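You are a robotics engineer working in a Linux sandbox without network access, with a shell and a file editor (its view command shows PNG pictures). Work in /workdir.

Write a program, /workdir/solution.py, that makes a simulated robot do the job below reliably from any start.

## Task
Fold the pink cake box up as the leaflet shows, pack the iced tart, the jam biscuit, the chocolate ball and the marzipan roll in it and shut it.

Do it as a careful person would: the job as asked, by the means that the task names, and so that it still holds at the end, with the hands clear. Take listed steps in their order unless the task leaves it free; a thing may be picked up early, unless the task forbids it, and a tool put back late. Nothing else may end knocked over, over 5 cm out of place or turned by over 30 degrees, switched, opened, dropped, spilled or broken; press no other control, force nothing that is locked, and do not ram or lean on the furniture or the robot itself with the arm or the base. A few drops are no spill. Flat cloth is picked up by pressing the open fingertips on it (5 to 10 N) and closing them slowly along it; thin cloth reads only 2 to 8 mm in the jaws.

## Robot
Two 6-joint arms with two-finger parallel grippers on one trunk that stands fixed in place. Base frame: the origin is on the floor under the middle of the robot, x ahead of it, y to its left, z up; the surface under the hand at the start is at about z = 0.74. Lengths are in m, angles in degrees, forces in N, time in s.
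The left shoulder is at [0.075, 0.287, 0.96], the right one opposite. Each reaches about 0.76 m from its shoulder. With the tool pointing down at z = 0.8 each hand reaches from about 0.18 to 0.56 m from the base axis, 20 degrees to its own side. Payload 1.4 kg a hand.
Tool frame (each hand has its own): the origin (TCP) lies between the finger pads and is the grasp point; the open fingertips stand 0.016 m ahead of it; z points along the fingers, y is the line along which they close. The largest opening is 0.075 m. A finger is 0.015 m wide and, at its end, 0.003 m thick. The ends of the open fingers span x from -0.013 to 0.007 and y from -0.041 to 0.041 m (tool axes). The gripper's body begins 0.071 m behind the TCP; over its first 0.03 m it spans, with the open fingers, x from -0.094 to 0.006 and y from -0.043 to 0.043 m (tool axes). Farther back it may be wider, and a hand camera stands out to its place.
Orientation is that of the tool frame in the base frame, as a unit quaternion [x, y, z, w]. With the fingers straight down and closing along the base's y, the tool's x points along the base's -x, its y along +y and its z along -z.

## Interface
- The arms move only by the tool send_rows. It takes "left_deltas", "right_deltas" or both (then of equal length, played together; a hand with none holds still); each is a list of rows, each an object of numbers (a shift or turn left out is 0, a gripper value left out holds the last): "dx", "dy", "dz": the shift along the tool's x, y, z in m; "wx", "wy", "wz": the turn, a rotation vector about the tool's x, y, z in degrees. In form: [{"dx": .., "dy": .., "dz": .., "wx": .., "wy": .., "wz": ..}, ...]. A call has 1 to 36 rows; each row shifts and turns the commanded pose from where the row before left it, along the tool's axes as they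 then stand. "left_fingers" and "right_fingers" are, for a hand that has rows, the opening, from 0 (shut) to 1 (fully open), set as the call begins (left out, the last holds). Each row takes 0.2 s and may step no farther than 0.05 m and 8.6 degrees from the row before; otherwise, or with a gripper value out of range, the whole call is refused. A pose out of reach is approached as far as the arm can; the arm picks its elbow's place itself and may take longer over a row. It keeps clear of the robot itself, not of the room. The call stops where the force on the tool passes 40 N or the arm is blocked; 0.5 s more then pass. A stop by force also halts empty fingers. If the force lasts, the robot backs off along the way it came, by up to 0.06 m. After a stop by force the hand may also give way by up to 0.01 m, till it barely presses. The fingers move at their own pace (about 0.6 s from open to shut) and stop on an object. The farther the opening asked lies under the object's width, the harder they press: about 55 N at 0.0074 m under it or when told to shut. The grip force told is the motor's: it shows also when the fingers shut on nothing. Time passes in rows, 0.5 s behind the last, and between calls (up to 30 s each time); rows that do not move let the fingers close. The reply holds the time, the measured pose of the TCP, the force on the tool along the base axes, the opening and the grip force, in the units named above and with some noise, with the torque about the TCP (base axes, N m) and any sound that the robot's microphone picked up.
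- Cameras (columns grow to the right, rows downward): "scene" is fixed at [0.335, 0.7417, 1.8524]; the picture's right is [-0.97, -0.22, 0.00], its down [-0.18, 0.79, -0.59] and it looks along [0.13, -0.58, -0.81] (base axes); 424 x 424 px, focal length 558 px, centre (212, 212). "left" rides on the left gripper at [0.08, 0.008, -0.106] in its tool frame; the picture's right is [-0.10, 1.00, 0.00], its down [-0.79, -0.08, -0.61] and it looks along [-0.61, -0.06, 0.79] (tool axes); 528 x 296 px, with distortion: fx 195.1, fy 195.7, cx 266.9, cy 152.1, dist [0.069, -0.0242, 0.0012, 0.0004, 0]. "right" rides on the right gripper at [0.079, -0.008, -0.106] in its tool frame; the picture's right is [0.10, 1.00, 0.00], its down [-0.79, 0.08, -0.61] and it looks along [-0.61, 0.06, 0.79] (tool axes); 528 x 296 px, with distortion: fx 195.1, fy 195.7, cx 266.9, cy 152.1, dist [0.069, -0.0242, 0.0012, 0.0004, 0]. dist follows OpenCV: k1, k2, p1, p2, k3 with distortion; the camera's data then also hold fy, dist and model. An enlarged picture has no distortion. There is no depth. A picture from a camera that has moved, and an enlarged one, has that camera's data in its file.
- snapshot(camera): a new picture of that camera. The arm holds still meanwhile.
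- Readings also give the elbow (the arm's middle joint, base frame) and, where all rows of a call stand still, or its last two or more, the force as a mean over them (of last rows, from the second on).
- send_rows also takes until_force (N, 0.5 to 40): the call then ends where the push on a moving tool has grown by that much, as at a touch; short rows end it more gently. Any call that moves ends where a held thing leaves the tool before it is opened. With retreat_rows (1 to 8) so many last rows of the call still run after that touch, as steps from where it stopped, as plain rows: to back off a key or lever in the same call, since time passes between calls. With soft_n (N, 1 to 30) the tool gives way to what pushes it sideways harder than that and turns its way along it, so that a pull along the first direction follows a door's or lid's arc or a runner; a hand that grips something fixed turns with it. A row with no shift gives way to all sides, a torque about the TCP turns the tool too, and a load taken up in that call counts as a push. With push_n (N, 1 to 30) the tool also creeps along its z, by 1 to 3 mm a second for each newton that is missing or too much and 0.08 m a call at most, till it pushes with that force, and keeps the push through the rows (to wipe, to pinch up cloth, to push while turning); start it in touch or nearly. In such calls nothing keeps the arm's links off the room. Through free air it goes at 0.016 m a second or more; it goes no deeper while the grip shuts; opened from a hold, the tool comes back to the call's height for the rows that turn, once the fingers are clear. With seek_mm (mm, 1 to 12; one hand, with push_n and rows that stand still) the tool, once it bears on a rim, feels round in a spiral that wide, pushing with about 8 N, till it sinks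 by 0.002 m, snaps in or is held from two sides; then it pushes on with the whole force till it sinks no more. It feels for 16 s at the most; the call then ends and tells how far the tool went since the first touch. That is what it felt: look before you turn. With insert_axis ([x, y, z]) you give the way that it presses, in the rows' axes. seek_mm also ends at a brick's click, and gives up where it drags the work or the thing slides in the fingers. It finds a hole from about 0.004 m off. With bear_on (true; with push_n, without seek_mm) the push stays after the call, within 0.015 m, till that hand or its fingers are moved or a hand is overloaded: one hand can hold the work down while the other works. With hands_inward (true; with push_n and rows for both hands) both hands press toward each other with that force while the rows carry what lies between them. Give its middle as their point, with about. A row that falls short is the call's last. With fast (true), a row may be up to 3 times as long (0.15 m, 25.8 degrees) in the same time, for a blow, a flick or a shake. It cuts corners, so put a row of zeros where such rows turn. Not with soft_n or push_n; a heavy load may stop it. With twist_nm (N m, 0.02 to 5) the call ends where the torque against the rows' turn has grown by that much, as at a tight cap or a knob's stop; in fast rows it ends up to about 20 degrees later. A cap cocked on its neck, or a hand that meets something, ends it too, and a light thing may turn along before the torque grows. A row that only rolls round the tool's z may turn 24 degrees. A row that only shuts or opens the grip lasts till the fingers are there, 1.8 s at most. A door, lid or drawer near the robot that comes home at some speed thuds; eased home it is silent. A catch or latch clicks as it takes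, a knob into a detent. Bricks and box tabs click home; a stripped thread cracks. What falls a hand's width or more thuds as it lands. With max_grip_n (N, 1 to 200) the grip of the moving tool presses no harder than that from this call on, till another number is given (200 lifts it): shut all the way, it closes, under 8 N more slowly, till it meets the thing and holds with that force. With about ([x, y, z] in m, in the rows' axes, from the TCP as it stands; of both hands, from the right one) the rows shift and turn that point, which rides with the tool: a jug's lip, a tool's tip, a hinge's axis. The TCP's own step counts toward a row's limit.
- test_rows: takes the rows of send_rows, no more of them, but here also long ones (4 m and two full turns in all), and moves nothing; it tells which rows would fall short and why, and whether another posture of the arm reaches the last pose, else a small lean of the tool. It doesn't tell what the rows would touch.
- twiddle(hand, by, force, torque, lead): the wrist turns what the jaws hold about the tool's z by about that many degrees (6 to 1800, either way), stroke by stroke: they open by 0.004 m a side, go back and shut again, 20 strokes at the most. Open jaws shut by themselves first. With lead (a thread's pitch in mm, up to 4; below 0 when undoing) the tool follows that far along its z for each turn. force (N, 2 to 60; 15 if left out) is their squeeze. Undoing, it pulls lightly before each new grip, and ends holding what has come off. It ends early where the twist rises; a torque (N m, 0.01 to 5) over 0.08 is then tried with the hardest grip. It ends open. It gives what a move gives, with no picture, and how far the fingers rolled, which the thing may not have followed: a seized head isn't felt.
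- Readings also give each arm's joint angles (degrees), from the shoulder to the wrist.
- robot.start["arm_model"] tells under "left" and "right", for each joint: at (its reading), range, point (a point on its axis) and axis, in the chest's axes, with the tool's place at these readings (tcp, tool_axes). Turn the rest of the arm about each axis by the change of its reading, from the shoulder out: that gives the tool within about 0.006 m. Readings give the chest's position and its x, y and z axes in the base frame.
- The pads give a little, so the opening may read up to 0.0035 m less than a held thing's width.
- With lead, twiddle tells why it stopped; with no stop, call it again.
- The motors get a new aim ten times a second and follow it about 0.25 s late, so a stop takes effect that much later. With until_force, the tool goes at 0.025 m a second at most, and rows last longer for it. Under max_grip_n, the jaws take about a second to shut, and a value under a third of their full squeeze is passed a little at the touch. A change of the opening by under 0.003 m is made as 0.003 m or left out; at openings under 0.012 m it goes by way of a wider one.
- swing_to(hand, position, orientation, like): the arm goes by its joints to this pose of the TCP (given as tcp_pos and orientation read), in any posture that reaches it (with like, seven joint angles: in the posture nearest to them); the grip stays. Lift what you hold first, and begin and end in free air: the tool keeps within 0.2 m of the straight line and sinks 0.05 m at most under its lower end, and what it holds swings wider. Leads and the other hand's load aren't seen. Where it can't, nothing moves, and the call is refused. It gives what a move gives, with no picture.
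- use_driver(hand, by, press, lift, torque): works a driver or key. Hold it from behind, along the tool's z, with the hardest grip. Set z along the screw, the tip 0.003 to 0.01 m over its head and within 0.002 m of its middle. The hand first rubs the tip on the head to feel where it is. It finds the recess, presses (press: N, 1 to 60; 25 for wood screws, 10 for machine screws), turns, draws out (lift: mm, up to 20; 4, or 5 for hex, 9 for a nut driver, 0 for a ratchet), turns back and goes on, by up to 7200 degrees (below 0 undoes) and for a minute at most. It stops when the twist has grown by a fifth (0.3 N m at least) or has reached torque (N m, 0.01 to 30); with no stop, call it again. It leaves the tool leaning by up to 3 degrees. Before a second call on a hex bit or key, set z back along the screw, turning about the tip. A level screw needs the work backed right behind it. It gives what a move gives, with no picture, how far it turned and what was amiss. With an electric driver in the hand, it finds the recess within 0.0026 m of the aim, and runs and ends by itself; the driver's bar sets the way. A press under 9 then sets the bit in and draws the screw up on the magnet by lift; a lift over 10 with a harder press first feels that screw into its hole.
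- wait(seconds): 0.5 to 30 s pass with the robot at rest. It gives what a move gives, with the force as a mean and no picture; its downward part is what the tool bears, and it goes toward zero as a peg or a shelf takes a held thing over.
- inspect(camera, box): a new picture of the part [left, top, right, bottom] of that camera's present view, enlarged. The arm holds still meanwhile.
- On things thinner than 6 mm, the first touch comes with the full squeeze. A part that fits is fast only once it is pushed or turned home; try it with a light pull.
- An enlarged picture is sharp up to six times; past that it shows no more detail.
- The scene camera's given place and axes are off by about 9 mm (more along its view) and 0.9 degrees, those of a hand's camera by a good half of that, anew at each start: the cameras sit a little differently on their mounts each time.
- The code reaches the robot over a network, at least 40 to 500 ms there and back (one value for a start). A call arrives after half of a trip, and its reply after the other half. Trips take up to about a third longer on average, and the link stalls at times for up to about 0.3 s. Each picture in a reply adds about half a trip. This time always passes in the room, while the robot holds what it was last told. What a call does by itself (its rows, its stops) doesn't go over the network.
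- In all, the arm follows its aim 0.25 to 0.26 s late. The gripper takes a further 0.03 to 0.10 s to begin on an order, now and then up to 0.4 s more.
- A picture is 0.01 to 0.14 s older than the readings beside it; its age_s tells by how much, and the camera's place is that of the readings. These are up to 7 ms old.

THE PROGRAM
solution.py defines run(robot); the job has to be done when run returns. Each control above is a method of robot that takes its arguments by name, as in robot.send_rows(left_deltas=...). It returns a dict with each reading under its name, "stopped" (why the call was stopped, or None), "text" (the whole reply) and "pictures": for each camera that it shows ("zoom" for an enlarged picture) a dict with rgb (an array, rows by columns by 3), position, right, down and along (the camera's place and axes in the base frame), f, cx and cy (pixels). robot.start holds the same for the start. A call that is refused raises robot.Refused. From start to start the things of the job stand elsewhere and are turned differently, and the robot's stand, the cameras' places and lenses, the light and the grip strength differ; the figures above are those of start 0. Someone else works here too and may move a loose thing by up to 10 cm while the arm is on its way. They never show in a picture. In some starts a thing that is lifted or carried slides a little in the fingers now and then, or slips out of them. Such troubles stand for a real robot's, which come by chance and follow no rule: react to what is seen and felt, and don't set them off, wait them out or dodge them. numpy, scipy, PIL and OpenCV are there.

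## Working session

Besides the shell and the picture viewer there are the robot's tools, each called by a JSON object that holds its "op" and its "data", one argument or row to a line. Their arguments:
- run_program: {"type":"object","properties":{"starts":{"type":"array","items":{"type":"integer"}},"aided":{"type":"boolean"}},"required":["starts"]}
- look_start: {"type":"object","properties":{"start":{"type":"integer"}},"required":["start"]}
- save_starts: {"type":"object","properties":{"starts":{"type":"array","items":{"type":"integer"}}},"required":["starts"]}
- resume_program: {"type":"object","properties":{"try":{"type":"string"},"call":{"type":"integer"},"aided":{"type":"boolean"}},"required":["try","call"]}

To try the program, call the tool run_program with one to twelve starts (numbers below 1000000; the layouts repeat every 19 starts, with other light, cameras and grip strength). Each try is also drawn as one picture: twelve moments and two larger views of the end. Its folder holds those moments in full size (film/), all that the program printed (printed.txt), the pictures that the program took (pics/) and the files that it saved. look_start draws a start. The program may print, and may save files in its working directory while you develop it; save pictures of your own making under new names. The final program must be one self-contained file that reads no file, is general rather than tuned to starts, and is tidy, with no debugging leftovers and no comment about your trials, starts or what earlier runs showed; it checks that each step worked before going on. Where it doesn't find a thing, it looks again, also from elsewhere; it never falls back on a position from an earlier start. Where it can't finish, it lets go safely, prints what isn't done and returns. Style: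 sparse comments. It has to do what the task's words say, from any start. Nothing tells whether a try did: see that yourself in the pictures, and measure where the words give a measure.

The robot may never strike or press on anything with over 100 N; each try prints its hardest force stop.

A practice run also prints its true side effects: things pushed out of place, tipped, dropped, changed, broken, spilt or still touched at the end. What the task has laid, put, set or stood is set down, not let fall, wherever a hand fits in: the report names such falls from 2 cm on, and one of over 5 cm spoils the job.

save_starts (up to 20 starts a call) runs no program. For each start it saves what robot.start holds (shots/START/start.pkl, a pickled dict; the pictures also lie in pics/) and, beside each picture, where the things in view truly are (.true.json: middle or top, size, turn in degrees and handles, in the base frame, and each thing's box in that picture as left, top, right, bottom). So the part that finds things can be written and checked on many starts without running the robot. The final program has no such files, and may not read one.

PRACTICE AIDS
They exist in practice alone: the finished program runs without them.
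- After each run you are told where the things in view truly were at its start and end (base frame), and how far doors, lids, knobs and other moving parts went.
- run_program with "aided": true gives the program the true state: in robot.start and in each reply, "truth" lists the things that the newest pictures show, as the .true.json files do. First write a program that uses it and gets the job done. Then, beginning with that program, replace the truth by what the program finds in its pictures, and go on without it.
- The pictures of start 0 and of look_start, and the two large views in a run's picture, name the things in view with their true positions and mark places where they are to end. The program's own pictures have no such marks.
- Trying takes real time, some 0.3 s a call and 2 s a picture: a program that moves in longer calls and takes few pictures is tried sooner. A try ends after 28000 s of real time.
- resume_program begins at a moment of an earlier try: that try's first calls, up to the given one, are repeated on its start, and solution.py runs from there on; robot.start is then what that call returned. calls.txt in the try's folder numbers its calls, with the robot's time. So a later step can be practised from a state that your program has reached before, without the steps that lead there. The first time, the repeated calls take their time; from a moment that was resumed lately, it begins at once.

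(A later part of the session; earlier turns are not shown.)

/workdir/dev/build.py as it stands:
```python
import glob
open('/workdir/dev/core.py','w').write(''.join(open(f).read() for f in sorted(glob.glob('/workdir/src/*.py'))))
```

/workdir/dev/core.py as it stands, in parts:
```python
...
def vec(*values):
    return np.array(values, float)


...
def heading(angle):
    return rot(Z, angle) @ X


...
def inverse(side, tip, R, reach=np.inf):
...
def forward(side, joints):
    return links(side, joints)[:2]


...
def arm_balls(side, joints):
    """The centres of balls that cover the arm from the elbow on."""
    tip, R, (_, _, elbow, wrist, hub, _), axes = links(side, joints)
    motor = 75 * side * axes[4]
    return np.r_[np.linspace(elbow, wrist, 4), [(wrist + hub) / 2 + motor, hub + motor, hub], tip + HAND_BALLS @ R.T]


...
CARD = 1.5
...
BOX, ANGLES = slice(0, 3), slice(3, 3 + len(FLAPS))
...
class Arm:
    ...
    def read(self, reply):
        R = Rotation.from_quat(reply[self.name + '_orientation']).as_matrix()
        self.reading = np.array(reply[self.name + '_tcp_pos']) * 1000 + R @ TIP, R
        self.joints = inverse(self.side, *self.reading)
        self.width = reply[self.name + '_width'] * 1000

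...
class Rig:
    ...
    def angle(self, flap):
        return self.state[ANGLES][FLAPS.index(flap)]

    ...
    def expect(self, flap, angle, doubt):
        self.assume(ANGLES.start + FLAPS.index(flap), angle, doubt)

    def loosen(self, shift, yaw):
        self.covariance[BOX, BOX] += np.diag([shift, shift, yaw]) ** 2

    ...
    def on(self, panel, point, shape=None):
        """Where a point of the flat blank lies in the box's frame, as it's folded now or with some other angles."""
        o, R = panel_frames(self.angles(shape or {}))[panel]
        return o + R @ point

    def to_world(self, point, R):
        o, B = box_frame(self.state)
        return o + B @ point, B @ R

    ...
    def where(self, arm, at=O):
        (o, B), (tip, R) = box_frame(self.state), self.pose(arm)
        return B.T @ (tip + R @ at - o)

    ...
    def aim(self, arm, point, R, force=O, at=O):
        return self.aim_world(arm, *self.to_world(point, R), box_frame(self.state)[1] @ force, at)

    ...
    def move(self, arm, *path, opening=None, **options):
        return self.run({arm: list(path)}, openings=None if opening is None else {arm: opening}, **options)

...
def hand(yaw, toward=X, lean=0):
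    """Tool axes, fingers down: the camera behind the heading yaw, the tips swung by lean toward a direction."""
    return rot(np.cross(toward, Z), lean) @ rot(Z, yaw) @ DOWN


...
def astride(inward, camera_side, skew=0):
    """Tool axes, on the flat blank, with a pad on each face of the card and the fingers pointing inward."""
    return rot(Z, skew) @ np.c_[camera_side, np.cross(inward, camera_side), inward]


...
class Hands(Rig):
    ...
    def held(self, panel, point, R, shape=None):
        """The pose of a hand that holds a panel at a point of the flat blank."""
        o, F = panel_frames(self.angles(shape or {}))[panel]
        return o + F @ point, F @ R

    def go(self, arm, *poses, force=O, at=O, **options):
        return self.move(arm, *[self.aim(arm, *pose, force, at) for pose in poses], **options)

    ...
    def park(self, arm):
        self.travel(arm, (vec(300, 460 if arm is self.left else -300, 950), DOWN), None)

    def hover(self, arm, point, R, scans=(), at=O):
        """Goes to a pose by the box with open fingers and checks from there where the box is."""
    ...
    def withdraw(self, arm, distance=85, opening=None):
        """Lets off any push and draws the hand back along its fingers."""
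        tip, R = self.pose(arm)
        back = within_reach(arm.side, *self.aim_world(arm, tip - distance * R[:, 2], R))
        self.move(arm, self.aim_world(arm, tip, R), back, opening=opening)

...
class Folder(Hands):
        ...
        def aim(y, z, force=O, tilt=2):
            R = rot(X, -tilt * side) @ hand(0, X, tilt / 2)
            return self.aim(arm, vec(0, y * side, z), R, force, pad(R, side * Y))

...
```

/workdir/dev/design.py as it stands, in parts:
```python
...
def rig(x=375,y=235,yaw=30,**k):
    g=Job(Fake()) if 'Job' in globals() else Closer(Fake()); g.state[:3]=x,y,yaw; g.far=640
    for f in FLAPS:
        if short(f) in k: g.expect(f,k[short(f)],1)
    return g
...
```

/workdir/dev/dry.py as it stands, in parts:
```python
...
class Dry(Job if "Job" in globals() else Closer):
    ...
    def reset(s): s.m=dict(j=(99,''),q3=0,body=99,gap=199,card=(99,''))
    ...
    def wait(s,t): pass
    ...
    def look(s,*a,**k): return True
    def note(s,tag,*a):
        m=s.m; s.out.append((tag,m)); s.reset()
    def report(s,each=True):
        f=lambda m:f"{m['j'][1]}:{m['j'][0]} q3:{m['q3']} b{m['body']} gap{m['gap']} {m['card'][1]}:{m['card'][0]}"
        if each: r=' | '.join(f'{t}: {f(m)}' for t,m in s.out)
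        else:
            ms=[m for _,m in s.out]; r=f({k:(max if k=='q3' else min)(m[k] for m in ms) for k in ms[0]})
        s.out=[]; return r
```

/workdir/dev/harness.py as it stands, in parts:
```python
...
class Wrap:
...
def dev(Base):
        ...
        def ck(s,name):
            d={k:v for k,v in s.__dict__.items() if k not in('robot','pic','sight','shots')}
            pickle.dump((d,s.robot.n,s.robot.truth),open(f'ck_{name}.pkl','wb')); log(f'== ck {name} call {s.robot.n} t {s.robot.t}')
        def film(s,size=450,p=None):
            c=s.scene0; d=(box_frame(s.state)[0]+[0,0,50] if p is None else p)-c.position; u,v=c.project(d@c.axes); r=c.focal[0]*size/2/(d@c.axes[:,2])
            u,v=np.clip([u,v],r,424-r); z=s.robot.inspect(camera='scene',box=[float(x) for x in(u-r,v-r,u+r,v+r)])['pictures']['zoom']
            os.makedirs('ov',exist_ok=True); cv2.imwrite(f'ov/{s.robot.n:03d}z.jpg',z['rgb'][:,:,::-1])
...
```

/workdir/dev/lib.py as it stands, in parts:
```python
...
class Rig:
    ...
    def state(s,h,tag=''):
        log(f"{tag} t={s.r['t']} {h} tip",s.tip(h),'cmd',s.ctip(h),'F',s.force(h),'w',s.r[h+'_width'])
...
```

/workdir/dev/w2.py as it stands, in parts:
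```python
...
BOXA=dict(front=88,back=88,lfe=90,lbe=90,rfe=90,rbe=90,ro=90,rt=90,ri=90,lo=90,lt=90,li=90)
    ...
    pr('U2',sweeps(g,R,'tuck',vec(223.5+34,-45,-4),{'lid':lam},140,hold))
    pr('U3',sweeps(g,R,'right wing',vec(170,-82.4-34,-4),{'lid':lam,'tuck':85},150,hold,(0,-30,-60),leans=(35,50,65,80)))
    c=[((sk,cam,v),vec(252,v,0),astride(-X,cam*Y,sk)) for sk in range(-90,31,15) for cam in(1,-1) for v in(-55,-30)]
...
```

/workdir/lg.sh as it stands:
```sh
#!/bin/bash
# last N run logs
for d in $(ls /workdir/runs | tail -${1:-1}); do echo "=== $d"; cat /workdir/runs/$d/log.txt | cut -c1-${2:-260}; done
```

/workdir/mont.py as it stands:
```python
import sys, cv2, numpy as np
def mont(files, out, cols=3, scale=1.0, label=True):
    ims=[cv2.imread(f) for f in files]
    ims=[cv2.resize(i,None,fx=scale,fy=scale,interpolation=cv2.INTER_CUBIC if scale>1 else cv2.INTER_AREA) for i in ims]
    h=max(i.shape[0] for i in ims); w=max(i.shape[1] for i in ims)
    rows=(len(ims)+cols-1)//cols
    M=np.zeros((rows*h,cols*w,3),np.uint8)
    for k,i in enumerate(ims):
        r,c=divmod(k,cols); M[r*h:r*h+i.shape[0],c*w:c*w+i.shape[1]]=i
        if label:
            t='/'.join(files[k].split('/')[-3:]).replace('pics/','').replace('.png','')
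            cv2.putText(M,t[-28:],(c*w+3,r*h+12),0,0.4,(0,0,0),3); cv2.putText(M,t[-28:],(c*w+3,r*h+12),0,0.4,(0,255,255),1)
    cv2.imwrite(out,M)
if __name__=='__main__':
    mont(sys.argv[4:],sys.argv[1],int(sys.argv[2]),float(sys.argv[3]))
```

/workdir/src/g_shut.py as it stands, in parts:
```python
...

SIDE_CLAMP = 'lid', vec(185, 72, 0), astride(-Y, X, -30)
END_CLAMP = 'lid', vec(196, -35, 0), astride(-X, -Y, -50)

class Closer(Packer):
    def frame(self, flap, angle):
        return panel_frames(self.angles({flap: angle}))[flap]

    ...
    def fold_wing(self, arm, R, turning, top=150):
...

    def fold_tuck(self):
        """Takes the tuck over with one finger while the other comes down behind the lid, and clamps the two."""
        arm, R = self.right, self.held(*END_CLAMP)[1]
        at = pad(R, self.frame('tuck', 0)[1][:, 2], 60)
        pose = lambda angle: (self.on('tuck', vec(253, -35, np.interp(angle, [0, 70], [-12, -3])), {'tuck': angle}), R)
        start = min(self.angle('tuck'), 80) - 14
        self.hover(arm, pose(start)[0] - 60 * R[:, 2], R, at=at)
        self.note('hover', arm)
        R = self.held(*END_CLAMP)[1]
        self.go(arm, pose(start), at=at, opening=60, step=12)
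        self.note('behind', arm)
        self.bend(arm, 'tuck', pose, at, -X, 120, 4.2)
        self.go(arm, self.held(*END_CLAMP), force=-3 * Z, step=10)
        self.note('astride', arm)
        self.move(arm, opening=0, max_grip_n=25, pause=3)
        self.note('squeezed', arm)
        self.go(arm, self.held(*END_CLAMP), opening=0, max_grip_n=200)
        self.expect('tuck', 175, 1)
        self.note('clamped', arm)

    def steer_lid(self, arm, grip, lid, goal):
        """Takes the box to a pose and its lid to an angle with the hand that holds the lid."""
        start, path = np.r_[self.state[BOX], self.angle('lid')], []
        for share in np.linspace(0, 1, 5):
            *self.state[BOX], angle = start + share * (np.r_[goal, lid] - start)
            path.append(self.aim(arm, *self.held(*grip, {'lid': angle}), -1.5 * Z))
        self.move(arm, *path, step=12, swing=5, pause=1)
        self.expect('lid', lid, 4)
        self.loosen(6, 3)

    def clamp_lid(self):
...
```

```bash
cd /workdir && ./lg.sh 1 | sed 's/ lt=[^ ]*//; s/ li=[^ ]*//; /goal/s/ [rl] \[.*w[0-9]* | / /' | cut -c1-200; ls runs/053_start0/ov
```

```text
=== 053_start0
  look#401 r ok=True shift 8.0 q 170 [0.0, 0.04]
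401 663s hover r [  56.9 -152.7  143.2] f [-0. -0.  0.] w75 | lid=-7(-5) | [356 142  10]  [346 140  11]
404 666s behind r [  90.5 -110.   114.7] f [ 0.4  0.5 -0.9] w0 | lid=-7(-5) | [356 142  10]  [346 140  11]
406 668s goal 24 lag 2 dr 4 push [0.  0.  0.5] lid=-7(-5) rw=13(0) | [354 144   8]  [346 140  11]
408 669s goal 46 lag 6 dr 5 push [0.  0.4 1.1] lid=-7(-5) rw=32(0) | [354 143   8]  [346 140  11]
410 671s goal 64 lag -2 dr 3 push [0.  0.7 1.8] lid=-7(-5) rw=55(0) | [354 143   8]  [346 140  11]
412 672s goal 88 lag 3 dr -5 push [0.  1.  2.3] lid=-7(-5) rw=74(0) | [351 141   8]  [346 140  11]
414 673s goal 101 lag 4 dr -5 push [0.  0.6 2.4] lid=-7(-5) rw=86(0) | [351 141   8]  [346 140  11]
416 674s goal 112 lag -5 dr -5 push [0.  0.2 2.6] lid=-7(-5) rw=112(0) | [351 141   8]  [346 140  11]
418 675s goal 132 lag -8 dr -1 push [ 0.  -0.2  2.4] lid=-7(-5) rw=137(0) | [351 141   8]  [346 140  11]
420 676s goal 150 lag -9 dr -1 push [ 0.  -0.3  2. ] lid=-8(-5) rw=156(0) | [351 141   9]  [346 140  11]
422 683s held r [ 50.2 -57.  123.7] f [ 2.5  0.8 -1.7] w0 | lid=-8(-5) rw=156(0) | [351 140   9]  [346 140  11]
  look#428 r ok=True shift 7.7 q 166 [0.0, 0.03]
428 690s rest r [  11.9 -137.9  146.4] f [ 0.  0. -0.] w75 | lid=-8(-5) rw=92(96) | [351 141   9]  [342 137  10]
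== ck rwing call 428 t 689.6
431 696s hover r [ 62.9 -80.3 231.9] f [ 0.  0. -0.] w75 | lid=12(17) rw=92(96) | [350 138   9]  [344 141  11]
433 698s behind r [ 71.  -35.8 199.5] f [ 0.7  0.4 -0.6] w60 | lid=12(17) rw=92(96) | [350 138   9]  [344 141  11]
435 699s goal 25 lag 10 dr -4 push [0.  0.  1.1] lid=13(17) tuck=10(1) rw=92(96) | [349 139   8]  [344 141  11]
437 701s goal 40 lag 10 dr -3 push [0.3 0.  2.3] lid=14(17) tuck=17(1) rw=92(96) | [349 140   7]  [344 141  11]
439 702s goal 53 lag 18 dr -7 push [0.6 0.  3.4] lid=14(17) tuck=18(1) lw=2(0) rw=92(96) | [350 140   7]  [344 141  11]
441 704s goal 59 lag 10 dr -5 push [1.1 0.  4.6] lid=14(17) tuck=37(1) lw=2(0) rw=92(96) | [350 140   7]  [344 141  11]
443 705s goal 73 lag -41 dr 18 push [1.5 0.  5.7] lid=7(17) tuck=50(1) rw=92(96) | [356 132   9] tilt5 [344 141  11]
445 706s goal 97 lag -59 dr 6 push [0.1 0.  4.5] lid=7(17) tuck=48(1) rw=92(96) | [348 131   8] tilt5 [344 141  11]
447 708s astride r [ 28.4 -43.5 119.4] f [ 0.9  0.6 -1.8] w60 | lid=9(17) tuck=48(1) rw=83(96) | [345 135   8] tilt2 [344 141  11]
449 713s squeezed r [ 33.8 -44.2 120.3] f [-0.2  0.  -1.4] w1 | lid=11(17) tuck=4(1) rw=15(96) | [342 137   9]  [344 141  11]
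451 714s clamped r [ 36.5 -45.5 122.8] f [0.6 1.4 0.4] w1 | lid=10(17) tuck=4(175) rw=15(96) | [344 135   9] tilt1 [344 141  11]
455 718s off l [ 27.  146.7 173. ] f [ 0.3 -1.1  0.2] w40 | lid=9(17) tuck=4(175) lw=10(0) rw=17(96) | [346 138  10] tilt3 [344 141  11]
== ck tuckheld call 456 t 720.2
458 722s hover l [ 71.7 150.6 152.5] f [-0.  0.  0.] w75 | lid=-9(-3) tuck=4(175) lw=10(1) rw=17(96) | [346 139  10] tilt2 [341 141  12]
461 726s behind l [ 85.3 110.  113.9] f [-0.5  0.6  0.6] w0 | lid=-9(-3) tuck=4(175) lw=10(1) rw=17(96) | [346 139  10] tilt2 [341 141  12]
463 728s goal 25 lag -3 dr 4 push [0.  0.  0.5] lid=-7(-3) tuck=4(175) lw=28(1) rw=17(96) | [346 135  10] tilt1 [341 141  12]
465 729s goal 49 lag 2 dr 1 push [ 0.  -0.3  0.9] lid=-7(-3) tuck=4(175) lw=44(1) rw=17(96) | [346 136  10] tilt1 [341 141  12]
467 730s goal 70 lag 4 dr -3 push [ 0.  -0.5  1.5] lid=-7(-3) tuck=4(175) lw=62(1) rw=18(96) | [346 136  10] tilt1 [341 141  12]
469 732s goal 91 lag 0 dr -3 push [ 0.  -0.2  2.1] lid=-7(-3) tuck=4(175) lw=85(1) rw=18(96) | [346 136  10] tilt1 [341 141  12]
471 733s goal 106 lag -4 dr -1 push [ 0.  -0.   2.1] lid=-7(-3) tuck=4(175) lw=104(1) rw=17(96) | [346 136  10] tilt1 [341 141  12]
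473 734s goal 125 lag -4 dr -2 push [0.  0.1 1.9] lid=-7(-3) tuck=4(175) lw=124(1) rw=17(96) | [346 137  10] tilt1 [341 141  12]
475 736s goal 143 lag -5 dr -3 push [0.  0.3 1.7] lid=-7(-3) tuck=4(175) lw=144(1) rw=17(96) | [345 137  10] tilt1 [341 141  12]
477 743s held l [ 47.5  59.9 119.6] f [ 1.2 -1.1 -0.3] w0 | lid=-7(-3) tuck=4(175) lw=145(1) rw=16(96) | [345 137  10] tilt1 [341 141  12]
  look#483 l ok=False shift 0.7 q 94 [0.3, 0.02]
483 749s rest l [ 31.3 144.  160.5] f [ 0. -0. -0.] w75 | lid=-7(-3) tuck=4(175) lw=85(89) rw=17(96) | [345 136  10] tilt1 [341 141  12]
== ck lwing call 484 t 749.2
401.jpg
428.jpg
431.jpg
452z.jpg
458.jpg
483.jpg
484z.jpg
```

```bash
cd /workdir/dev && cat > w7.py <<'E'
from w2 import *
def mg(g,arm,p):
    W=g.to_world(*p); q=inverse(arm.side,*W); m=np.minimum(q-JOINT_RANGE[:,0],JOINT_RANGE[:,1]-q); e=np.linalg.norm(forward(arm.side,q)[0]-W[0])
    b=arm_balls(arm.side,q); bm=np.min(b[3:,0]-BALL_RADII[3:]-np.where(b[3:,2]-BALL_RADII[3:]<905,168,125))
    return f'{round(m.min()-e)}/{m.argmin()+1}'+('!'*int(bm<10))
for pose in [(342,142,10),(345,145,20)]:
    g=rig(*pose,**BOXA); L,R=g.left,g.right; print('==',pose)
    for cam in(-1,1):
      for sk in (-45,-60,-75,-90):
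        A=astride(-X,cam*Y,sk)
        print(cam,sk,'start',*[mg(g,R,g.held('tuck',vec(250,-58,0),A,{'lid':l})) for l in(-5,10,20)],'| lid10',*[mg(g,R,g.held('tuck',vec(250,-58,0),A,{'lid':10,'tuck':t})) for t in(30,60,90,120,140,160)],'| lid-15',*[mg(g,R,g.held('tuck',vec(250,-58,0),A,{'lid':-15,'tuck':t})) for t in(90,120,140,160)])
E
python3 w7.py
```

```text
== (342, 142, 10)
-1 -45 start 7/3 51/3 61/5 | lid10 57/3 32/4 -18/4! -43/4 -47/4 -44/4 | lid-15 27/4 -17/4 -33/4 -38/4
-1 -60 start 33/5 40/5 46/5 | lid10 50/3 24/4 -17/4 -38/4 -42/4 -42/4 | lid-15 22/4 -14/4 -28/4 -33/4
-1 -75 start 22/5 27/5 31/5 | lid10 36/5 17/4 -11/4 -26/4 -31/4 -31/4 | lid-15 19/4 -6/4 -17/4 -22/4
-1 -90 start 16/5 19/5 18/4 | lid10 17/4 8/4 0/4 -10/6 -30/6 -50/6 | lid-15 13/4 8/4 -5/6 -25/6
1 -45 start -1/6 -2/6 -2/6 | lid10 4/6 17/6 -15/4 -41/4 -50/4 -54/4 | lid-15 20/6 -13/4 -30/4 -39/4
1 -60 start -8/6 -7/6 -5/6 | lid10 3/6 17/6 -7/4 -30/4 -39/4 -47/4 | lid-15 20/6 -4/4 -18/4 -29/4
1 -75 start -28/6 -21/6 -16/6 | lid10 -3/6 15/6 3/4 -13/4 -21/4 -28/4 | lid-15 18/6 8/4 -3/4 -12/4
1 -90 start -55/6 -54/6 -44/6 | lid10 -24/6 6/6 17/4 17/5 17/4 17/4 | lid-15 11/6 15/5 16/5 16/5
== (345, 145, 20)
-1 -45 start -49/3 36/3 54/5 | lid10 50/6 35/4 -16/4 -41/4 -45/4 -37/4 | lid-15 30/4 -14/4 -30/4 -34/4
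-1 -60 start -15/3 34/5 37/5 | lid10 42/5 30/4 -13/4 -35/4 -41/4 -40/4 | lid-15 28/4 -9/4 -24/4 -30/4
-1 -75 start 15/5 19/5 21/5 | lid10 24/5 26/4 -5/4 -24/4 -30/4 -33/4 | lid-15 26/5 -1/4 -13/4 -20/4
-1 -90 start 7/5 8/5 9/5 | lid10 9/5 9/5 8/4 -10/6 -30/6 -50/6 | lid-15 8/5 8/5 -5/6 -25/6
1 -45 start -7/3 11/6 11/6 | lid10 14/6 21/6 -9/4 -36/4 -45/4 -49/4 | lid-15 23/6 -6/4 -24/4 -33/4
1 -60 start 9/6 9/6 9/6 | lid10 13/6 21/6 0/4 -26/4 -37/4 -45/4 | lid-15 23/6 3/4 -13/4 -25/4
1 -75 start -4/6 -2/6 0/6 | lid10 8/6 19/6 10/4 -11/4 -22/4 -32/4 | lid-15 22/6 15/4 1/4 -10/4
1 -90 start -55/6 -54/6 -44/6 | lid10 -24/6 6/6 7/5 8/5 8/5 8/5 | lid-15 7/5 7/5 7/5 7/5
```

```bash
cd /workdir && python3 - <<'E'
p='src/g_shut.py'; s=open(p).read()
a=s.index("    def fold_tuck("); b=s.index("    def steer_lid")
s=s[:a]+'''    def crease_tuck(self, top=105):
        """Bends the tuck over in a firm grip while the other hand takes the lid back."""
        arm, grip = self.right, ('tuck', vec(249, -48, 0), astride(-X, -Y, -60))
        tip, R = self.held(*grip)
        self.hover(arm, tip - 70 * R[:, 2], R)
        self.go(arm, self.held(*grip), opening=50, step=15)
        self.move(arm, opening=0, max_grip_n=200)
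        self.note('gripped', arm)
        start = self.angle('lid'), self.angle('tuck')

        def swing(first, last, count):
            shapes = [{'lid': lid, 'tuck': tuck} for lid, tuck in np.linspace(first, last, count)]
            self.run({arm: [self.aim(arm, *self.held(*grip, shape)) for shape in shapes],
                      self.left: [self.aim(self.left, *self.held(*SIDE_CLAMP, shape), -1.5 * Z) for shape in shapes]})

        swing(start, (-20, top), 20)
        self.note('swung', arm)
        self.wait(6)
        self.note('held', arm)
        swing((-20, top), (-5, 60), 8)
        self.move(arm, opening=40)
        self.withdraw(arm, 70)
        self.move(arm, opening=75)
        self.loosen(5, 3)
        self.expect('lid', -5, 3)
        self.expect('tuck', 58, 5)
        self.look(arm)
        self.note('rest', arm)

    def clamp_tuck(self):
        """Comes down on the tuck with one finger while the other passes behind the lid, and clamps the two."""
        arm = self.right
        astride_lid = lambda down: self.held('lid', vec(223.5 - down, -35, 7), END_CLAMP[2])
        self.hover(arm, *astride_lid(-65))
        self.note('hover', arm)
        along = -self.frame('lid', self.angle('lid'))[1][:, 0]
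        self.go(arm, astride_lid(-25), opening=40, step=15, pause=1)
        self.note('above', arm)
        for down, force in ((-10, 2), (0, 4), (12, 6), (25, 6)):
            self.go(arm, astride_lid(down), force=force * along, step=8)
            self.note(f'down {down}', arm)
        self.move(arm, opening=0, max_grip_n=25, pause=3)
        self.note('squeezed', arm)
        self.go(arm, self.held(*END_CLAMP), opening=0, max_grip_n=200)
        self.expect('tuck', 175, 1)
        self.note('clamped', arm)

'''+s[b:]
open(p,'w').write(s)
E
python3 dev/build.py; cat > dev/d5.py <<'E'
from dry import *
from w2 import BOXA
P=vec(338,142,12)
g=Dry(342,137,35,lid=-49,lw=12,**BOXA); L,R=g.left,g.right
g.park(L); g.park(R); g.reset(); g.clamp_lid(); g.skip=['lid','lw']; g.report();g.steer_lid(L,SIDE_CLAMP,-5,P); g.note('steer'); print(g.report())
g.skip=['tuck','lid','lw']; g.crease_tuck(); print(' tuck',g.report(1))
g.skip=['tuck','lid','lw']; g.expect('right wing',90,1);g.steer_lid(L,SIDE_CLAMP,15,P); g.reset(); g.clamp_tuck(); print(' tuck',g.report(1))
E
(cd dev && python3 d5.py | sed 's/ gap199//g; s/q3:[0-9]* //g'); cat > solution.py <<'E'
import sys; sys.path.insert(0,'/workdir/dev')
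from harness import *
@guard
def run(robot):
    g=dev(Closer)(robot,'/workdir/runs/050_start0/ck_clamped.pkl'); L,R=g.left,g.right; g.errs=False
    P=vec(338,142,12)
    g.steer_lid(L,SIDE_CLAMP,-5,P); g.crease_tuck(); g.fold_wing(R,hand(45,heading(60),65),-30,146); g.ck('rwing')
    g.steer_lid(L,SIDE_CLAMP,15,g.state[BOX].copy()); g.clamp_tuck(); g.film(400)
    g.move(L,opening=40); g.withdraw(L,90); g.note('off',L); g.steer_lid(R,END_CLAMP,-3,g.state[BOX].copy()); g.ck('tuckheld')
    g.fold_wing(L,hand(90,heading(-75),50),0); g.film(400); g.ck('lwing')
E
```

```text
steer: lJ6:15 b99 table:35
 tuck gripped: rJ4:9 b76 gap136 rw:37 | swung: rJ4:10 b69 gap122 rw:7 | held: :99 b99 :99 | rest: rJ4:10 b67 gap121 rw:7
 tuck hover: rJ3:38 b97 gap146 rw:38 | above: rJ5:54 b99 gap124 rw:47 | down -10: rJ5:53 b99 gap117 rw:36 | down 0: rJ5:53 b99 gap114 rw:28 | down 12: rJ5:53 b99 gap111 rw:19 | down 25: rJ5:53 b99 gap108 rw:13 | squeezed: :99 b99 :99 | clamped: rJ5:53 b99 gap108 rw:7
```

{"op": "resume_program", "data": {
  "try": "050_start0",
  "call": 398,
  "aided": true
}}

```text
start 0: the program ran to its end; ended at 745 s after 70 calls; force stops 0; side effects: cakebox lid is still touched; cakebox flap is still touched; cakebox right dust is still touched; cakebox left dust is still touched; cakebox tart was dropped, not set down; cakebox cave was dropped, not set down; picture: runs/054_start0/film.png
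truly, at the start (base frame, m): pink cake box middle [0.407, 0.15, 0.741], turned -84.0 degrees; iced tart middle [0.486, -0.153, 0.756], turned -41.0 degrees; pink cake box inside top [0.411, 0.15, 0.742], turned -84.0 degrees; jam biscuit middle [0.558, -0.216, 0.756], turned -41.0 degrees; chocolate ball middle [0.407, -0.244, 0.759], turned -41.0 degrees; marzipan roll middle [0.48, -0.307, 0.756], turned -35.0 degrees; cake sheet middle [0.483, -0.23, 0.744], turned -41.0 degrees; pink cake box front wall middle [0.323, 0.141, 0.741], turned to 0.0 degrees (shut 90.0, open 0.0); pink cake box right front ear middle [0.337, 0.028, 0.741], turned to -0.0 degrees (shut 90.0, open 0.0); pink cake box left front ear middle [0.312, 0.254, 0.741], turned to -0.0 degrees (shut 90.0, open 0.0); pink cake box right inner wall middle [0.426, -0.022, 0.741], turned to 0.0 degrees (shut 90.0, open 0.0); pink cake box right outer wall middle [0.42, 0.034, 0.741], turned to -0.0 degrees (shut 90.0, open 0.0); pink cake box right wall top middle [0.423, 0.005, 0.741], turned to 0.0 degrees (shut 90.0, open 0.0); pink cake box left outer wall middle [0.394, 0.266, 0.741], turned to -0.0 degrees (shut 90.0, open 0.0); pink cake box left wall top middle [0.391, 0.294, 0.741], turned to 0.0 degrees (shut 90.0, open 0.0); pink cake box back wall middle [0.491, 0.159, 0.741], turned to -0.0 degrees (shut 90.0, open 0.0)
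truly, at the end (base frame, m): pink cake box middle [0.33, 0.24, 0.77], turned -65.0 degrees; iced tart middle [0.334, 0.205, 0.778], turned -16.0 degrees; jam biscuit middle [0.285, 0.25, 0.767], turned -28.0 degrees; chocolate ball middle [0.309, 0.28, 0.788], turned 43.0 degrees; marzipan roll middle [0.302, 0.19, 0.761], turned -152.0 degrees; pink cake box right lid wing middle [0.391, 0.154, 0.9], turned to 17.0 degrees (shut 90.0, open 0.0); pink cake box left lid wing middle [0.313, 0.34, 0.906], turned to -12.9 degrees (shut 90.0, open 0.0); pink cake box tuck flap middle [0.346, 0.243, 0.934], turned to 169.7 degrees (shut 90.0, open 0.0); pink cake box lid middle [0.353, 0.247, 0.901], turned to -20.3 degrees (shut 90.0, open 0.0); pink cake box right wall top middle [0.347, 0.149, 0.814], turned to 87.5 degrees (shut 90.0, open 0.0); pink cake box back wall middle [0.367, 0.256, 0.82], turned to 88.8 degrees (shut 90.0, open 0.0); pink cake box right inner wall middle [0.356, 0.157, 0.791], turned to 91.7 degrees (shut 90.0, open 0.0); pink cake box right outer wall middle [0.359, 0.152, 0.791], turned to 89.5 degrees (shut 90.0, open 0.0); pink cake box left wall top middle [0.271, 0.309, 0.818], turned to 86.3 degrees (shut 90.0, open 0.0); pink cake box left inner wall middle [0.282, 0.312, 0.796], turned to 92.9 degrees (shut 90.0, open 0.0); pink cake box left outer wall middle [0.28, 0.317, 0.795], turned to 89.5 degrees (shut 90.0, open 0.0)
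truly, parts that move: pink cake box front wall turns from 90 (shut) to 0 (open) degrees: 0 at the start, 0 to 89.5 on the way, 89.5 at the end; pink cake box right front ear turns from 90 (shut) to 0 (open) degrees: -0 at the start, -0 to 89.5 on the way, 89.5 at the end; pink cake box left front ear turns from 90 (shut) to 0 (open) degrees: -0 at the start, -0 to 89.5 on the way, 89.5 at the end; pink cake box right inner wall turns from 90 (shut) to 0 (open) degrees: 0 at the start, 0 to 91.7 on the way, 91.7 at the end; pink cake box right outer wall turns from 90 (shut) to 0 (open) degrees: -0 at the start, -0 to 89.5 on the way, 89.5 at the end; pink cake box right wall top turns from 90 (shut) to 0 (open) degrees: 0 at the start, 0 to 87.6 on the way, 87.5 at the end; pink cake box left outer wall turns from 90 (shut) to 0 (open) degrees: -0 at the start, -0 to 89.5 on the way, 89.5 at the end; pink cake box left wall top turns from 90 (shut) to 0 (open) degrees: 0 at the start, 0 to 86.4 on the way, 86.3 at the end
```

```bash
cd /workdir && ./lg.sh 1 | sed 's/ lt=[^ ]*//; s/ li=[^ ]*//; /goal/d' | cut -c1-200; ls runs/054_start0/ov
```

```text
=== 054_start0
  look#401 r ok=True shift 18.4 q 0 [0.0, 0.0]
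406 668s gripped r [ 70.4 -49.1 195.8] f [ 0.2  0.8 -1. ] w1 | lid=-7(-2) tuck=4(1) | [352 142  13]  [349 146  14]
408 673s swung r [ 73.8 -52.3 163.4] f [ 5.4  5.3 -0.7] w1 | lid=-22(-2) tuck=104(1) | [354 141  14]  [349 146  14]
410 680s held r [ 73.5 -51.9 163. ] f [ 5.3  5.3 -0.8] w1 | lid=-21(-2) tuck=104(1) | [354 141  14]  [349 146  14]
  look#415 r ok=True shift 7.8 q 219 [0.0, 0.22]
415 686s rest r [  16.3 -106.9  206. ] f [ 0.  0. -0.] w75 | lid=-7(-4) tuck=61(57) | [355 142  14]  [352 141  16]
417 690s hover r [  64.8 -158.6  138.2] f [-0.  0.  0.] w75 | lid=-7(-4) tuck=61(57) | [355 142  14]  [351 142  16]
420 694s behind r [  91.3 -110.6  116.3] f [ 0.8  1.  -0.9] w0 | lid=-7(-4) tuck=61(57) | [355 142  14]  [351 142  16]
436 710s held r [ 44.4 -58.1 126.5] f [ 2.9  1.6 -2. ] w0 | lid=-7(-4) tuck=61(57) rw=147(0) | [351 142  13]  [351 142  16]
  look#442 r ok=True shift 6.0 q 188 [0.0, 0.02]
442 717s rest r [  10.6 -142.8  146.8] f [ 0.  0. -0.] w74 | lid=-8(-5) tuck=61(58) | [352 142  13]  [346 143  15]
== ck rwing call 442 t 716.6
  look#445 r ok=True shift 9.7 q 128 [0.0, 0.02]
445 722s hover r [  8.4 -27.1 218.8] f [-0. -0.  0.] w74 | lid=12(16) tuck=60(58) | [352 139  13]  [350 136  14]
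447 724s above r [ 18.2 -35.2 183.7] f [0.2 0.3 0.1] w40 | lid=12(16) tuck=60(58) | [352 139  13]  [350 136  14]
449 726s down -10 r [ 22.2 -38.3 165.9] f [ 0.3  0.4 -1.3] w40 | lid=13(16) tuck=82(58) | [352 139  13]  [350 136  14]
451 727s down 0 r [ 18.2 -42.9 144.7] f [ 1.1  0.4 -1.9] w40 | lid=13(16) tuck=112(58) | [352 139  13]  [350 136  14]
453 729s down 12 r [ 20.5 -47.3 125.7] f [ 0.7  0.1 -2.1] w40 | lid=13(16) tuck=126(58) | [352 139  14]  [350 136  14]
455 730s down 25 r [ 23.6 -48.1 113. ] f [ 0.6  0.  -2.1] w40 | lid=13(16) tuck=126(58) rw=85(90) | [353 139  14]  [350 136  14]
457 732s squeezed r [ 31.7 -47.6 110.7] f [-1.7 -1.6  0.3] w10 | lid=12(16) tuck=168(58) rw=35(90) | [350 139  12]  [350 136  14]
459 734s clamped r [ 34.2 -49.1 115.2] f [-0.6  1.4  3.2] w10 | lid=12(16) tuck=169(175) rw=32(90) | [351 136  12] tilt1 [350 136  14]
463 737s off l [ 25.1 144.9 172.1] f [-3.3 13.3  4.4] w40 | lid=-7(16) tuck=169(175) lw=-17(-0) rw=18(90) | [341 206  17] tilt24 [350 136  14]
== ck tuckheld call 464 t 739.6
  look#466 l ok=True shift 73.5 q 19 [0.52, 5.05]
  look#468 l ok=False shift 1.1 q 74 [0.25, 0.54]
Traceback (most recent call last):
  File "/workdir/dev/harness.py", line 75, in run
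    try: f(robot)
         ~^^^^^^^
  File "solution.py", line 10, in run
    g.fold_wing(L,hand(90,heading(-75),50),0); g.film(400); g.ck('lwing')
    ~~~~~~~~~~~^^^^^^^^^^^^^^^^^^^^^^^^^^^^^^
  File "/workdir/dev/core.py", line 1098, in fold_wing
    self.hover(arm, tip - 60 * Q[:, 2], Q)
    ~~~~~~~~~~^^^^^^^^^^^^^^^^^^^^^^^^^^^^
  File "/workdir/dev/core.py", line 710, in hover
    raise Failure('the box is lost from sight')
core.Failure: the box is lost from sight

401.jpg
403.jpg
415.jpg
417.jpg
442.jpg
445.jpg
460z.jpg
466.jpg
468.jpg
```

```bash
cd /workdir && python3 - <<'E'
p='src/g_shut.py'; s=open(p).read()
s=s.replace("vec(185, 72, 0), astride(-Y, X, -30)","vec(168, 72, 0), astride(-Y, X, -30)").replace("vec(196, -35, 0)","vec(201, -25, 0)").replace("vec(223.5 - down, -35, 7)","vec(223.5 - down, -25, 7)")
s=s.replace("((-10, 2), (0, 4), (12, 6), (25, 6))","((-10, 1.5), (5, 2.5), (20, 2.5))")
s+='''
    def shut_lid(self):
        arm, R = self.left, hand(0, X, 12)
        on_lid = lambda angle, gap=0: (self.on('lid', vec(188, 32, -CARD - gap), {'lid': angle}), R)
        self.steer_lid(self.right, END_CLAMP, 58, self.state[BOX].copy())
        self.hover(arm, on_lid(58)[0] + 60 * Z, R)
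        self.note('hover', arm)
        angle = self.angle('lid')
        self.go(arm, on_lid(angle, 35), opening=0, pause=1)
        self.go(arm, on_lid(angle), force=-Z, step=10)
        self.note('on lid', arm)
        self.move(self.right, opening=26)
        self.withdraw(self.right, 70)
        self.note('right off', self.right)
        self.go(arm, *map(on_lid, (65, 75, 85)), force=-2 * Z, step=6)
        self.note('85', arm)
        self.go(arm, on_lid(90), force=-6 * Z, step=6)
        self.note('90', arm)
        self.wait(8)
        self.note('held', arm)
        self.go(arm, on_lid(90), on_lid(85), on_lid(70), on_lid(50), step=6)
        self.note('up', arm)
'''
open(p,'w').write(s)
E
python3 dev/build.py; cat > dev/d5.py <<'E'
from dry import *
from w2 import BOXA
P=vec(338,142,12)
g=Dry(342,137,35,lid=-49,lw=12,**BOXA); L,R=g.left,g.right
g.park(L); g.park(R); g.reset(); g.skip=['lid','lw']; g.clamp_lid(); g.steer_lid(L,SIDE_CLAMP,-5,P); g.note('steer'); print(g.report())
g.skip=['tuck','lid','lw']; g.crease_tuck(); print(' tuck',g.report(0))
g.skip=['tuck','lid','lw']; g.expect('right wing',90,1);g.steer_lid(L,SIDE_CLAMP,15,P); g.reset(); g.clamp_tuck(); print(' tuck',g.report(1))
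g.withdraw(L,90,75); g.note('off'); g.steer_lid(R,END_CLAMP,-3,P); g.note('steer'); print(' ',g.report())
g.fold_wing(L,hand(90,heading(-75),50),0); print(' wing',g.report(0))
g.shut_lid(); print(g.report())
E
(cd dev && python3 d5.py | sed 's/ gap199//g; s/q3:[0-9]* //g'); cat > solution.py <<'E'
import sys; sys.path.insert(0,'/workdir/dev')
from harness import *
@guard
def run(robot):
    g=dev(Closer)(robot,'/workdir/runs/049_start0/ck_packed.pkl'); L,R=g.left,g.right; g.errs=False
    P=vec(338,142,12); g.clamp_lid()
    g.steer_lid(L,SIDE_CLAMP,-5,P); g.crease_tuck(); g.fold_wing(R,hand(45,heading(60),65),-30,148); g.ck('rwing')
    g.steer_lid(L,SIDE_CLAMP,15,g.state[BOX].copy()); g.clamp_tuck(); g.film(400)
    g.move(L,opening=40); g.withdraw(L,90); g.note('off',L); g.steer_lid(R,END_CLAMP,-3,g.state[BOX].copy()); g.ck('tuckheld')
    g.fold_wing(L,hand(90,heading(-75),50),0); g.film(400); g.ck('lwing')
    g.shut_lid(); g.film(300)
E
```

```text
hover: lJ4:2 b51 table:37 | clamped: lJ4:14 b57 table:24 | steer: lJ6:14 b95 table:24
 tuck rJ4:9 b67 gap122 rw:7
 tuck hover: rJ3:38 b97 gap151 rw:39 | above: rJ5:54 b99 gap124 rw:54 | down -10: rJ5:54 b99 gap116 rw:42 | down 5: rJ5:54 b99 gap109 rw:31 | down 20: rJ5:54 b99 gap103 rw:19 | squeezed: :99 b99 :99 | clamped: rJ5:54 b99 gap102 rw:17
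  off: lJ5:27 b92 gap102 lt:27 | steer: rJ3:29 b99 gap176 rw:17
 wing lJ4:10 b69 gap87 rw:17
hover: rJ3:29 b27 gap33 rw:17 | on lid: lJ4:39 b81 gap4 front:58 | right off: rJ3:21 b1 gap4 rw:17 | 85: lJ3:46 b25 gap52 front:38 | 90: lJ3:45 b24 gap60 front:36 | held: :99 b99 :99 | up: lJ3:46 b24 gap52 front:36
```

```bash
cd /workdir && sed -i 's/arm, R = self.left, hand(0, X, 12)/arm, R = self.left, hand(-45, heading(-60), 22)/; s/vec(188, 32, -CARD - gap)/vec(188, 40, -CARD - gap)/; s/self.withdraw(self.right, 70)/self.withdraw(self.right, 55)/' src/g_shut.py && python3 dev/build.py && (cd dev && python3 d5.py | tail -1 | sed 's/ gap199//g; s/q3:[0-9]* //g')
```

```text
hover: rJ3:29 b27 gap35 rw:17 | on lid: lJ3:42 b87 gap29 lt:41 | right off: rJ3:24 b7 gap29 rw:17 | 85: lJ3:35 b31 gap38 lt:28 | 90: lJ3:34 b30 gap36 lt:26 | held: :99 b99 :99 | up: lJ3:35 b30 gap36 lt:26
```

{"op": "resume_program", "data": {
  "try": "049_start0",
  "call": 390,
  "aided": true
}}

```text
start 0: the program ran to its end; ended at 661 s after 8 calls; force stops 0; side effects: cakebox lid is still touched; cakebox left dust is still touched; cakebox tart was dropped, not set down; cakebox cave was dropped, not set down; cakebox ball was dropped, not set down; iced tart was let fall 7 cm into its place; picture: runs/055_start0/film.png
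truly, at the start (base frame, m): pink cake box middle [0.407, 0.15, 0.741], turned -84.0 degrees; iced tart middle [0.486, -0.153, 0.756], turned -41.0 degrees; pink cake box inside top [0.411, 0.15, 0.742], turned -84.0 degrees; jam biscuit middle [0.558, -0.216, 0.756], turned -41.0 degrees; chocolate ball middle [0.407, -0.244, 0.759], turned -41.0 degrees; marzipan roll middle [0.48, -0.307, 0.756], turned -35.0 degrees; cake sheet middle [0.483, -0.23, 0.744], turned -41.0 degrees; pink cake box front wall middle [0.323, 0.141, 0.741], turned to 0.0 degrees (shut 90.0, open 0.0); pink cake box right front ear middle [0.337, 0.028, 0.741], turned to -0.0 degrees (shut 90.0, open 0.0); pink cake box left front ear middle [0.312, 0.254, 0.741], turned to -0.0 degrees (shut 90.0, open 0.0); pink cake box right inner wall middle [0.426, -0.022, 0.741], turned to 0.0 degrees (shut 90.0, open 0.0); pink cake box right outer wall middle [0.42, 0.034, 0.741], turned to -0.0 degrees (shut 90.0, open 0.0); pink cake box right wall top middle [0.423, 0.005, 0.741], turned to 0.0 degrees (shut 90.0, open 0.0); pink cake box left outer wall middle [0.394, 0.266, 0.741], turned to -0.0 degrees (shut 90.0, open 0.0); pink cake box left wall top middle [0.391, 0.294, 0.741], turned to 0.0 degrees (shut 90.0, open 0.0); pink cake box back wall middle [0.491, 0.159, 0.741], turned to -0.0 degrees (shut 90.0, open 0.0)
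truly, at the end (base frame, m): pink cake box middle [0.351, 0.142, 0.741], turned -78.0 degrees; iced tart middle [0.384, 0.112, 0.755], turned -26.0 degrees; pink cake box inside top [0.355, 0.143, 0.742], turned -78.0 degrees; jam biscuit middle [0.321, 0.164, 0.754], turned -37.0 degrees; chocolate ball middle [0.371, 0.188, 0.757], turned 22.0 degrees; marzipan roll middle [0.33, 0.104, 0.755], turned 13.0 degrees; pink cake box left lid wing middle [0.393, 0.255, 0.853], turned to -0.6 degrees (shut 90.0, open 0.0); pink cake box lid middle [0.414, 0.155, 0.85], turned to -7.3 degrees (shut 90.0, open 0.0); pink cake box left wall top middle [0.333, 0.228, 0.794], turned to 86.4 degrees (shut 90.0, open 0.0); pink cake box tuck flap middle [0.422, 0.157, 0.93], turned to 0.3 degrees (shut 90.0, open 0.0); pink cake box left inner wall middle [0.333, 0.226, 0.768], turned to 92.8 degrees (shut 90.0, open 0.0); pink cake box left outer wall middle [0.332, 0.231, 0.768], turned to 89.5 degrees (shut 90.0, open 0.0); pink cake box right lid wing middle [0.435, 0.055, 0.852], turned to 0.2 degrees (shut 90.0, open 0.0); pink cake box back wall middle [0.408, 0.154, 0.767], turned to 91.0 degrees (shut 90.0, open 0.0); pink cake box front wall middle [0.294, 0.129, 0.767], turned to 89.4 degrees (shut 90.0, open 0.0); pink cake box right wall top middle [0.37, 0.055, 0.793], turned to 87.6 degrees (shut 90.0, open 0.0)
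truly, parts that move: pink cake box front wall turns from 90 (shut) to 0 (open) degrees: 0 at the start, 0 to 89.4 on the way, 89.4 at the end; pink cake box right front ear turns from 90 (shut) to 0 (open) degrees: -0 at the start, -0 to 89.5 on the way, 89.5 at the end; pink cake box left front ear turns from 90 (shut) to 0 (open) degrees: -0 at the start, -0 to 89.5 on the way, 89.5 at the end; pink cake box right inner wall turns from 90 (shut) to 0 (open) degrees: 0 at the start, 0 to 0 on the way, 0 at the end; pink cake box right outer wall turns from 90 (shut) to 0 (open) degrees: -0 at the start, -0 to -0 on the way, -0 at the end; pink cake box right wall top turns from 90 (shut) to 0 (open) degrees: 0 at the start, 0 to 87.6 on the way, 87.6 at the end; pink cake box left outer wall turns from 90 (shut) to 0 (open) degrees: -0 at the start, -0 to 89.5 on the way, 89.5 at the end; pink cake box left wall top turns from 90 (shut) to 0 (open) degrees: 0 at the start, 0 to 86.4 on the way, 86.4 at the end
```

```bash
cd /workdir && ./lg.sh 1 | sed 's/ lt=[^ ]*//; s/ li=[^ ]*//; /goal/d' | cut -c1-200; ls runs/055_start0/ov | tr '\n' ' '
```

```text
=== 055_start0
392 648s hover l [115.4 158.5 104.5] f [ 0. -0. -0.] w75 | lid=-49(-49) lw=12(15) | [342 137  37]  [339 139  39]
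395 652s clamped l [104.1  71.   89.2] f [-0.1  1.5  0.9] w1 | lid=-50(-49) | [343 138  37]  [339 139  39]
  look#398 r ok=False shift 1.5 q 0 [0.0, 0.0]
Traceback (most recent call last):
  File "/workdir/dev/harness.py", line 75, in run
    try: f(robot)
         ~^^^^^^^
  File "solution.py", line 7, in run
    g.steer_lid(L,SIDE_CLAMP,-5,P); g.crease_tuck(); g.fold_wing(R,hand(45,heading(60),65),-30,148); g.ck('rwing')
                                    ~~~~~~~~~~~~~^^
  File "/workdir/dev/core.py", line 1122, in crease_tuck
    self.hover(arm, tip - 70 * R[:, 2], R)
    ~~~~~~~~~~^^^^^^^^^^^^^^^^^^^^^^^^^^^^
  File "/workdir/dev/core.py", line 710, in hover
    raise Failure('the box is lost from sight')
core.Failure: the box is lost from sight

392.jpg 398.jpg 
```

```bash
cd /workdir/runs && python3 /workdir/mont.py /workdir/tmp/m.jpg 2 0.7 055_start0/ov/398.jpg 054_start0/ov/403.jpg 054_start0/ov/445.jpg 053_start0/ov/458.jpg
```

```text
(no output)
```

View /workdir/tmp/m.jpg

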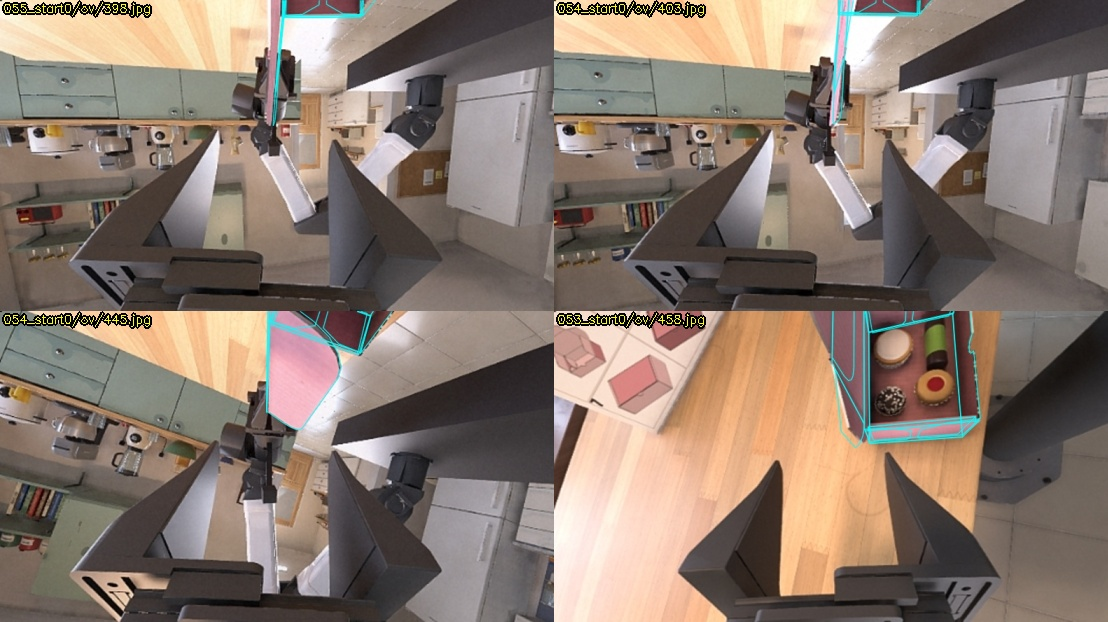

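```bash
cd /workdir && python3 - <<'E'
p='src/g_shut.py'; s=open(p).read()
s=s.replace("""        tip, R = self.held(*grip)
        self.hover(arm, tip - 70 * R[:, 2], R)
        self.go(arm, self.held(*grip), opening=50, step=15)
""","""        self.hover(arm, vec(20, -150, 160), hand(45, heading(60), 60))
        self.note('hover', arm)
        tip, R = self.held(*grip)
        self.go(arm, (tip - 75 * R[:, 2], R))
        self.go(arm, (tip, R), opening=50, step=15)
""").replace("""        self.expect('lid', lid, 4)
        self.loosen(6, 3)""","""        self.expect('lid', lid, 4)
        self.loosen(8, 3)""").replace("""        self.expect('tuck', 58, 5)
        self.look(arm)
""","""        self.expect('tuck', 60, 4)
""")
open(p,'w').write(s)
E
python3 dev/build.py && (cd dev && python3 d5.py | sed -n 2p)
```

```text
 tuck rJ4:9 q3:138 b67 gap122 rw:7
```

{"op": "resume_program", "data": {
  "try": "049_start0",
  "call": 390,
  "aided": true
}}

```text
start 0: the program ran to its end; ended at 783 s after 117 calls; force stops 0; side effects: cakebox lid is still touched; cakebox flap is still touched; cakebox cave was dropped, not set down; cakebox ball was dropped, not set down; jam biscuit was let fall 8 cm into its place; chocolate ball was let fall 9 cm into its place; picture: runs/056_start0/film.png
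truly, at the start (base frame, m): pink cake box middle [0.407, 0.15, 0.741], turned -84.0 degrees; iced tart middle [0.486, -0.153, 0.756], turned -41.0 degrees; pink cake box inside top [0.411, 0.15, 0.742], turned -84.0 degrees; jam biscuit middle [0.558, -0.216, 0.756], turned -41.0 degrees; chocolate ball middle [0.407, -0.244, 0.759], turned -41.0 degrees; marzipan roll middle [0.48, -0.307, 0.756], turned -35.0 degrees; cake sheet middle [0.483, -0.23, 0.744], turned -41.0 degrees; pink cake box front wall middle [0.323, 0.141, 0.741], turned to 0.0 degrees (shut 90.0, open 0.0); pink cake box right front ear middle [0.337, 0.028, 0.741], turned to -0.0 degrees (shut 90.0, open 0.0); pink cake box left front ear middle [0.312, 0.254, 0.741], turned to -0.0 degrees (shut 90.0, open 0.0); pink cake box right inner wall middle [0.426, -0.022, 0.741], turned to 0.0 degrees (shut 90.0, open 0.0); pink cake box right outer wall middle [0.42, 0.034, 0.741], turned to -0.0 degrees (shut 90.0, open 0.0); pink cake box right wall top middle [0.423, 0.005, 0.741], turned to 0.0 degrees (shut 90.0, open 0.0); pink cake box left outer wall middle [0.394, 0.266, 0.741], turned to -0.0 degrees (shut 90.0, open 0.0); pink cake box left wall top middle [0.391, 0.294, 0.741], turned to 0.0 degrees (shut 90.0, open 0.0); pink cake box back wall middle [0.491, 0.159, 0.741], turned to -0.0 degrees (shut 90.0, open 0.0)
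truly, at the end (base frame, m): pink cake box middle [0.422, 0.172, 0.779], turned -81.0 degrees; iced tart middle [0.416, 0.133, 0.785], turned -32.0 degrees; pink cake box inside top [0.425, 0.173, 0.782], turned -81.0 degrees; jam biscuit middle [0.385, 0.188, 0.768], turned -53.0 degrees; chocolate ball middle [0.374, 0.23, 0.77], turned 68.0 degrees; marzipan roll middle [0.385, 0.131, 0.761], turned 8.0 degrees; pink cake box tuck flap middle [0.35, 0.158, 0.888], turned to 172.0 degrees (shut 90.0, open 0.0); pink cake box right lid wing middle [0.387, 0.082, 0.859], turned to 91.3 degrees (shut 90.0, open 0.0); pink cake box lid middle [0.383, 0.164, 0.878], turned to 28.6 degrees (shut 90.0, open 0.0); pink cake box left lid wing middle [0.359, 0.25, 0.863], turned to 72.0 degrees (shut 90.0, open 0.0); pink cake box right wall top middle [0.405, 0.079, 0.818], turned to 87.4 degrees (shut 90.0, open 0.0); pink cake box left wall top middle [0.376, 0.254, 0.821], turned to 97.7 degrees (shut 90.0, open 0.0); pink cake box right inner wall middle [0.42, 0.084, 0.798], turned to 91.8 degrees (shut 90.0, open 0.0); pink cake box right outer wall middle [0.421, 0.079, 0.798], turned to 89.5 degrees (shut 90.0, open 0.0); pink cake box right front ear middle [0.396, 0.078, 0.776], turned to 89.5 degrees (shut 90.0, open 0.0); pink cake box back wall middle [0.451, 0.176, 0.836], turned to 90.4 degrees (shut 90.0, open 0.0)
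truly, parts that move: pink cake box front wall turns from 90 (shut) to 0 (open) degrees: 0 at the start, 0 to 89.6 on the way, 89.6 at the end; pink cake box right front ear turns from 90 (shut) to 0 (open) degrees: -0 at the start, -0 to 89.5 on the way, 89.5 at the end; pink cake box left front ear turns from 90 (shut) to 0 (open) degrees: -0 at the start, -0 to 89.5 on the way, 89.5 at the end; pink cake box right inner wall turns from 90 (shut) to 0 (open) degrees: 0 at the start, 0 to 91.8 on the way, 91.8 at the end; pink cake box right outer wall turns from 90 (shut) to 0 (open) degrees: -0 at the start, -0 to 89.5 on the way, 89.5 at the end; pink cake box right wall top turns from 90 (shut) to 0 (open) degrees: 0 at the start, 0 to 87.6 on the way, 87.4 at the end; pink cake box left outer wall turns from 90 (shut) to 0 (open) degrees: -0 at the start, -0 to 89.5 on the way, 89.4 at the end; pink cake box left wall top turns from 90 (shut) to 0 (open) degrees: 0 at the start, 0 to 98.6 on the way, 97.7 at the end
```

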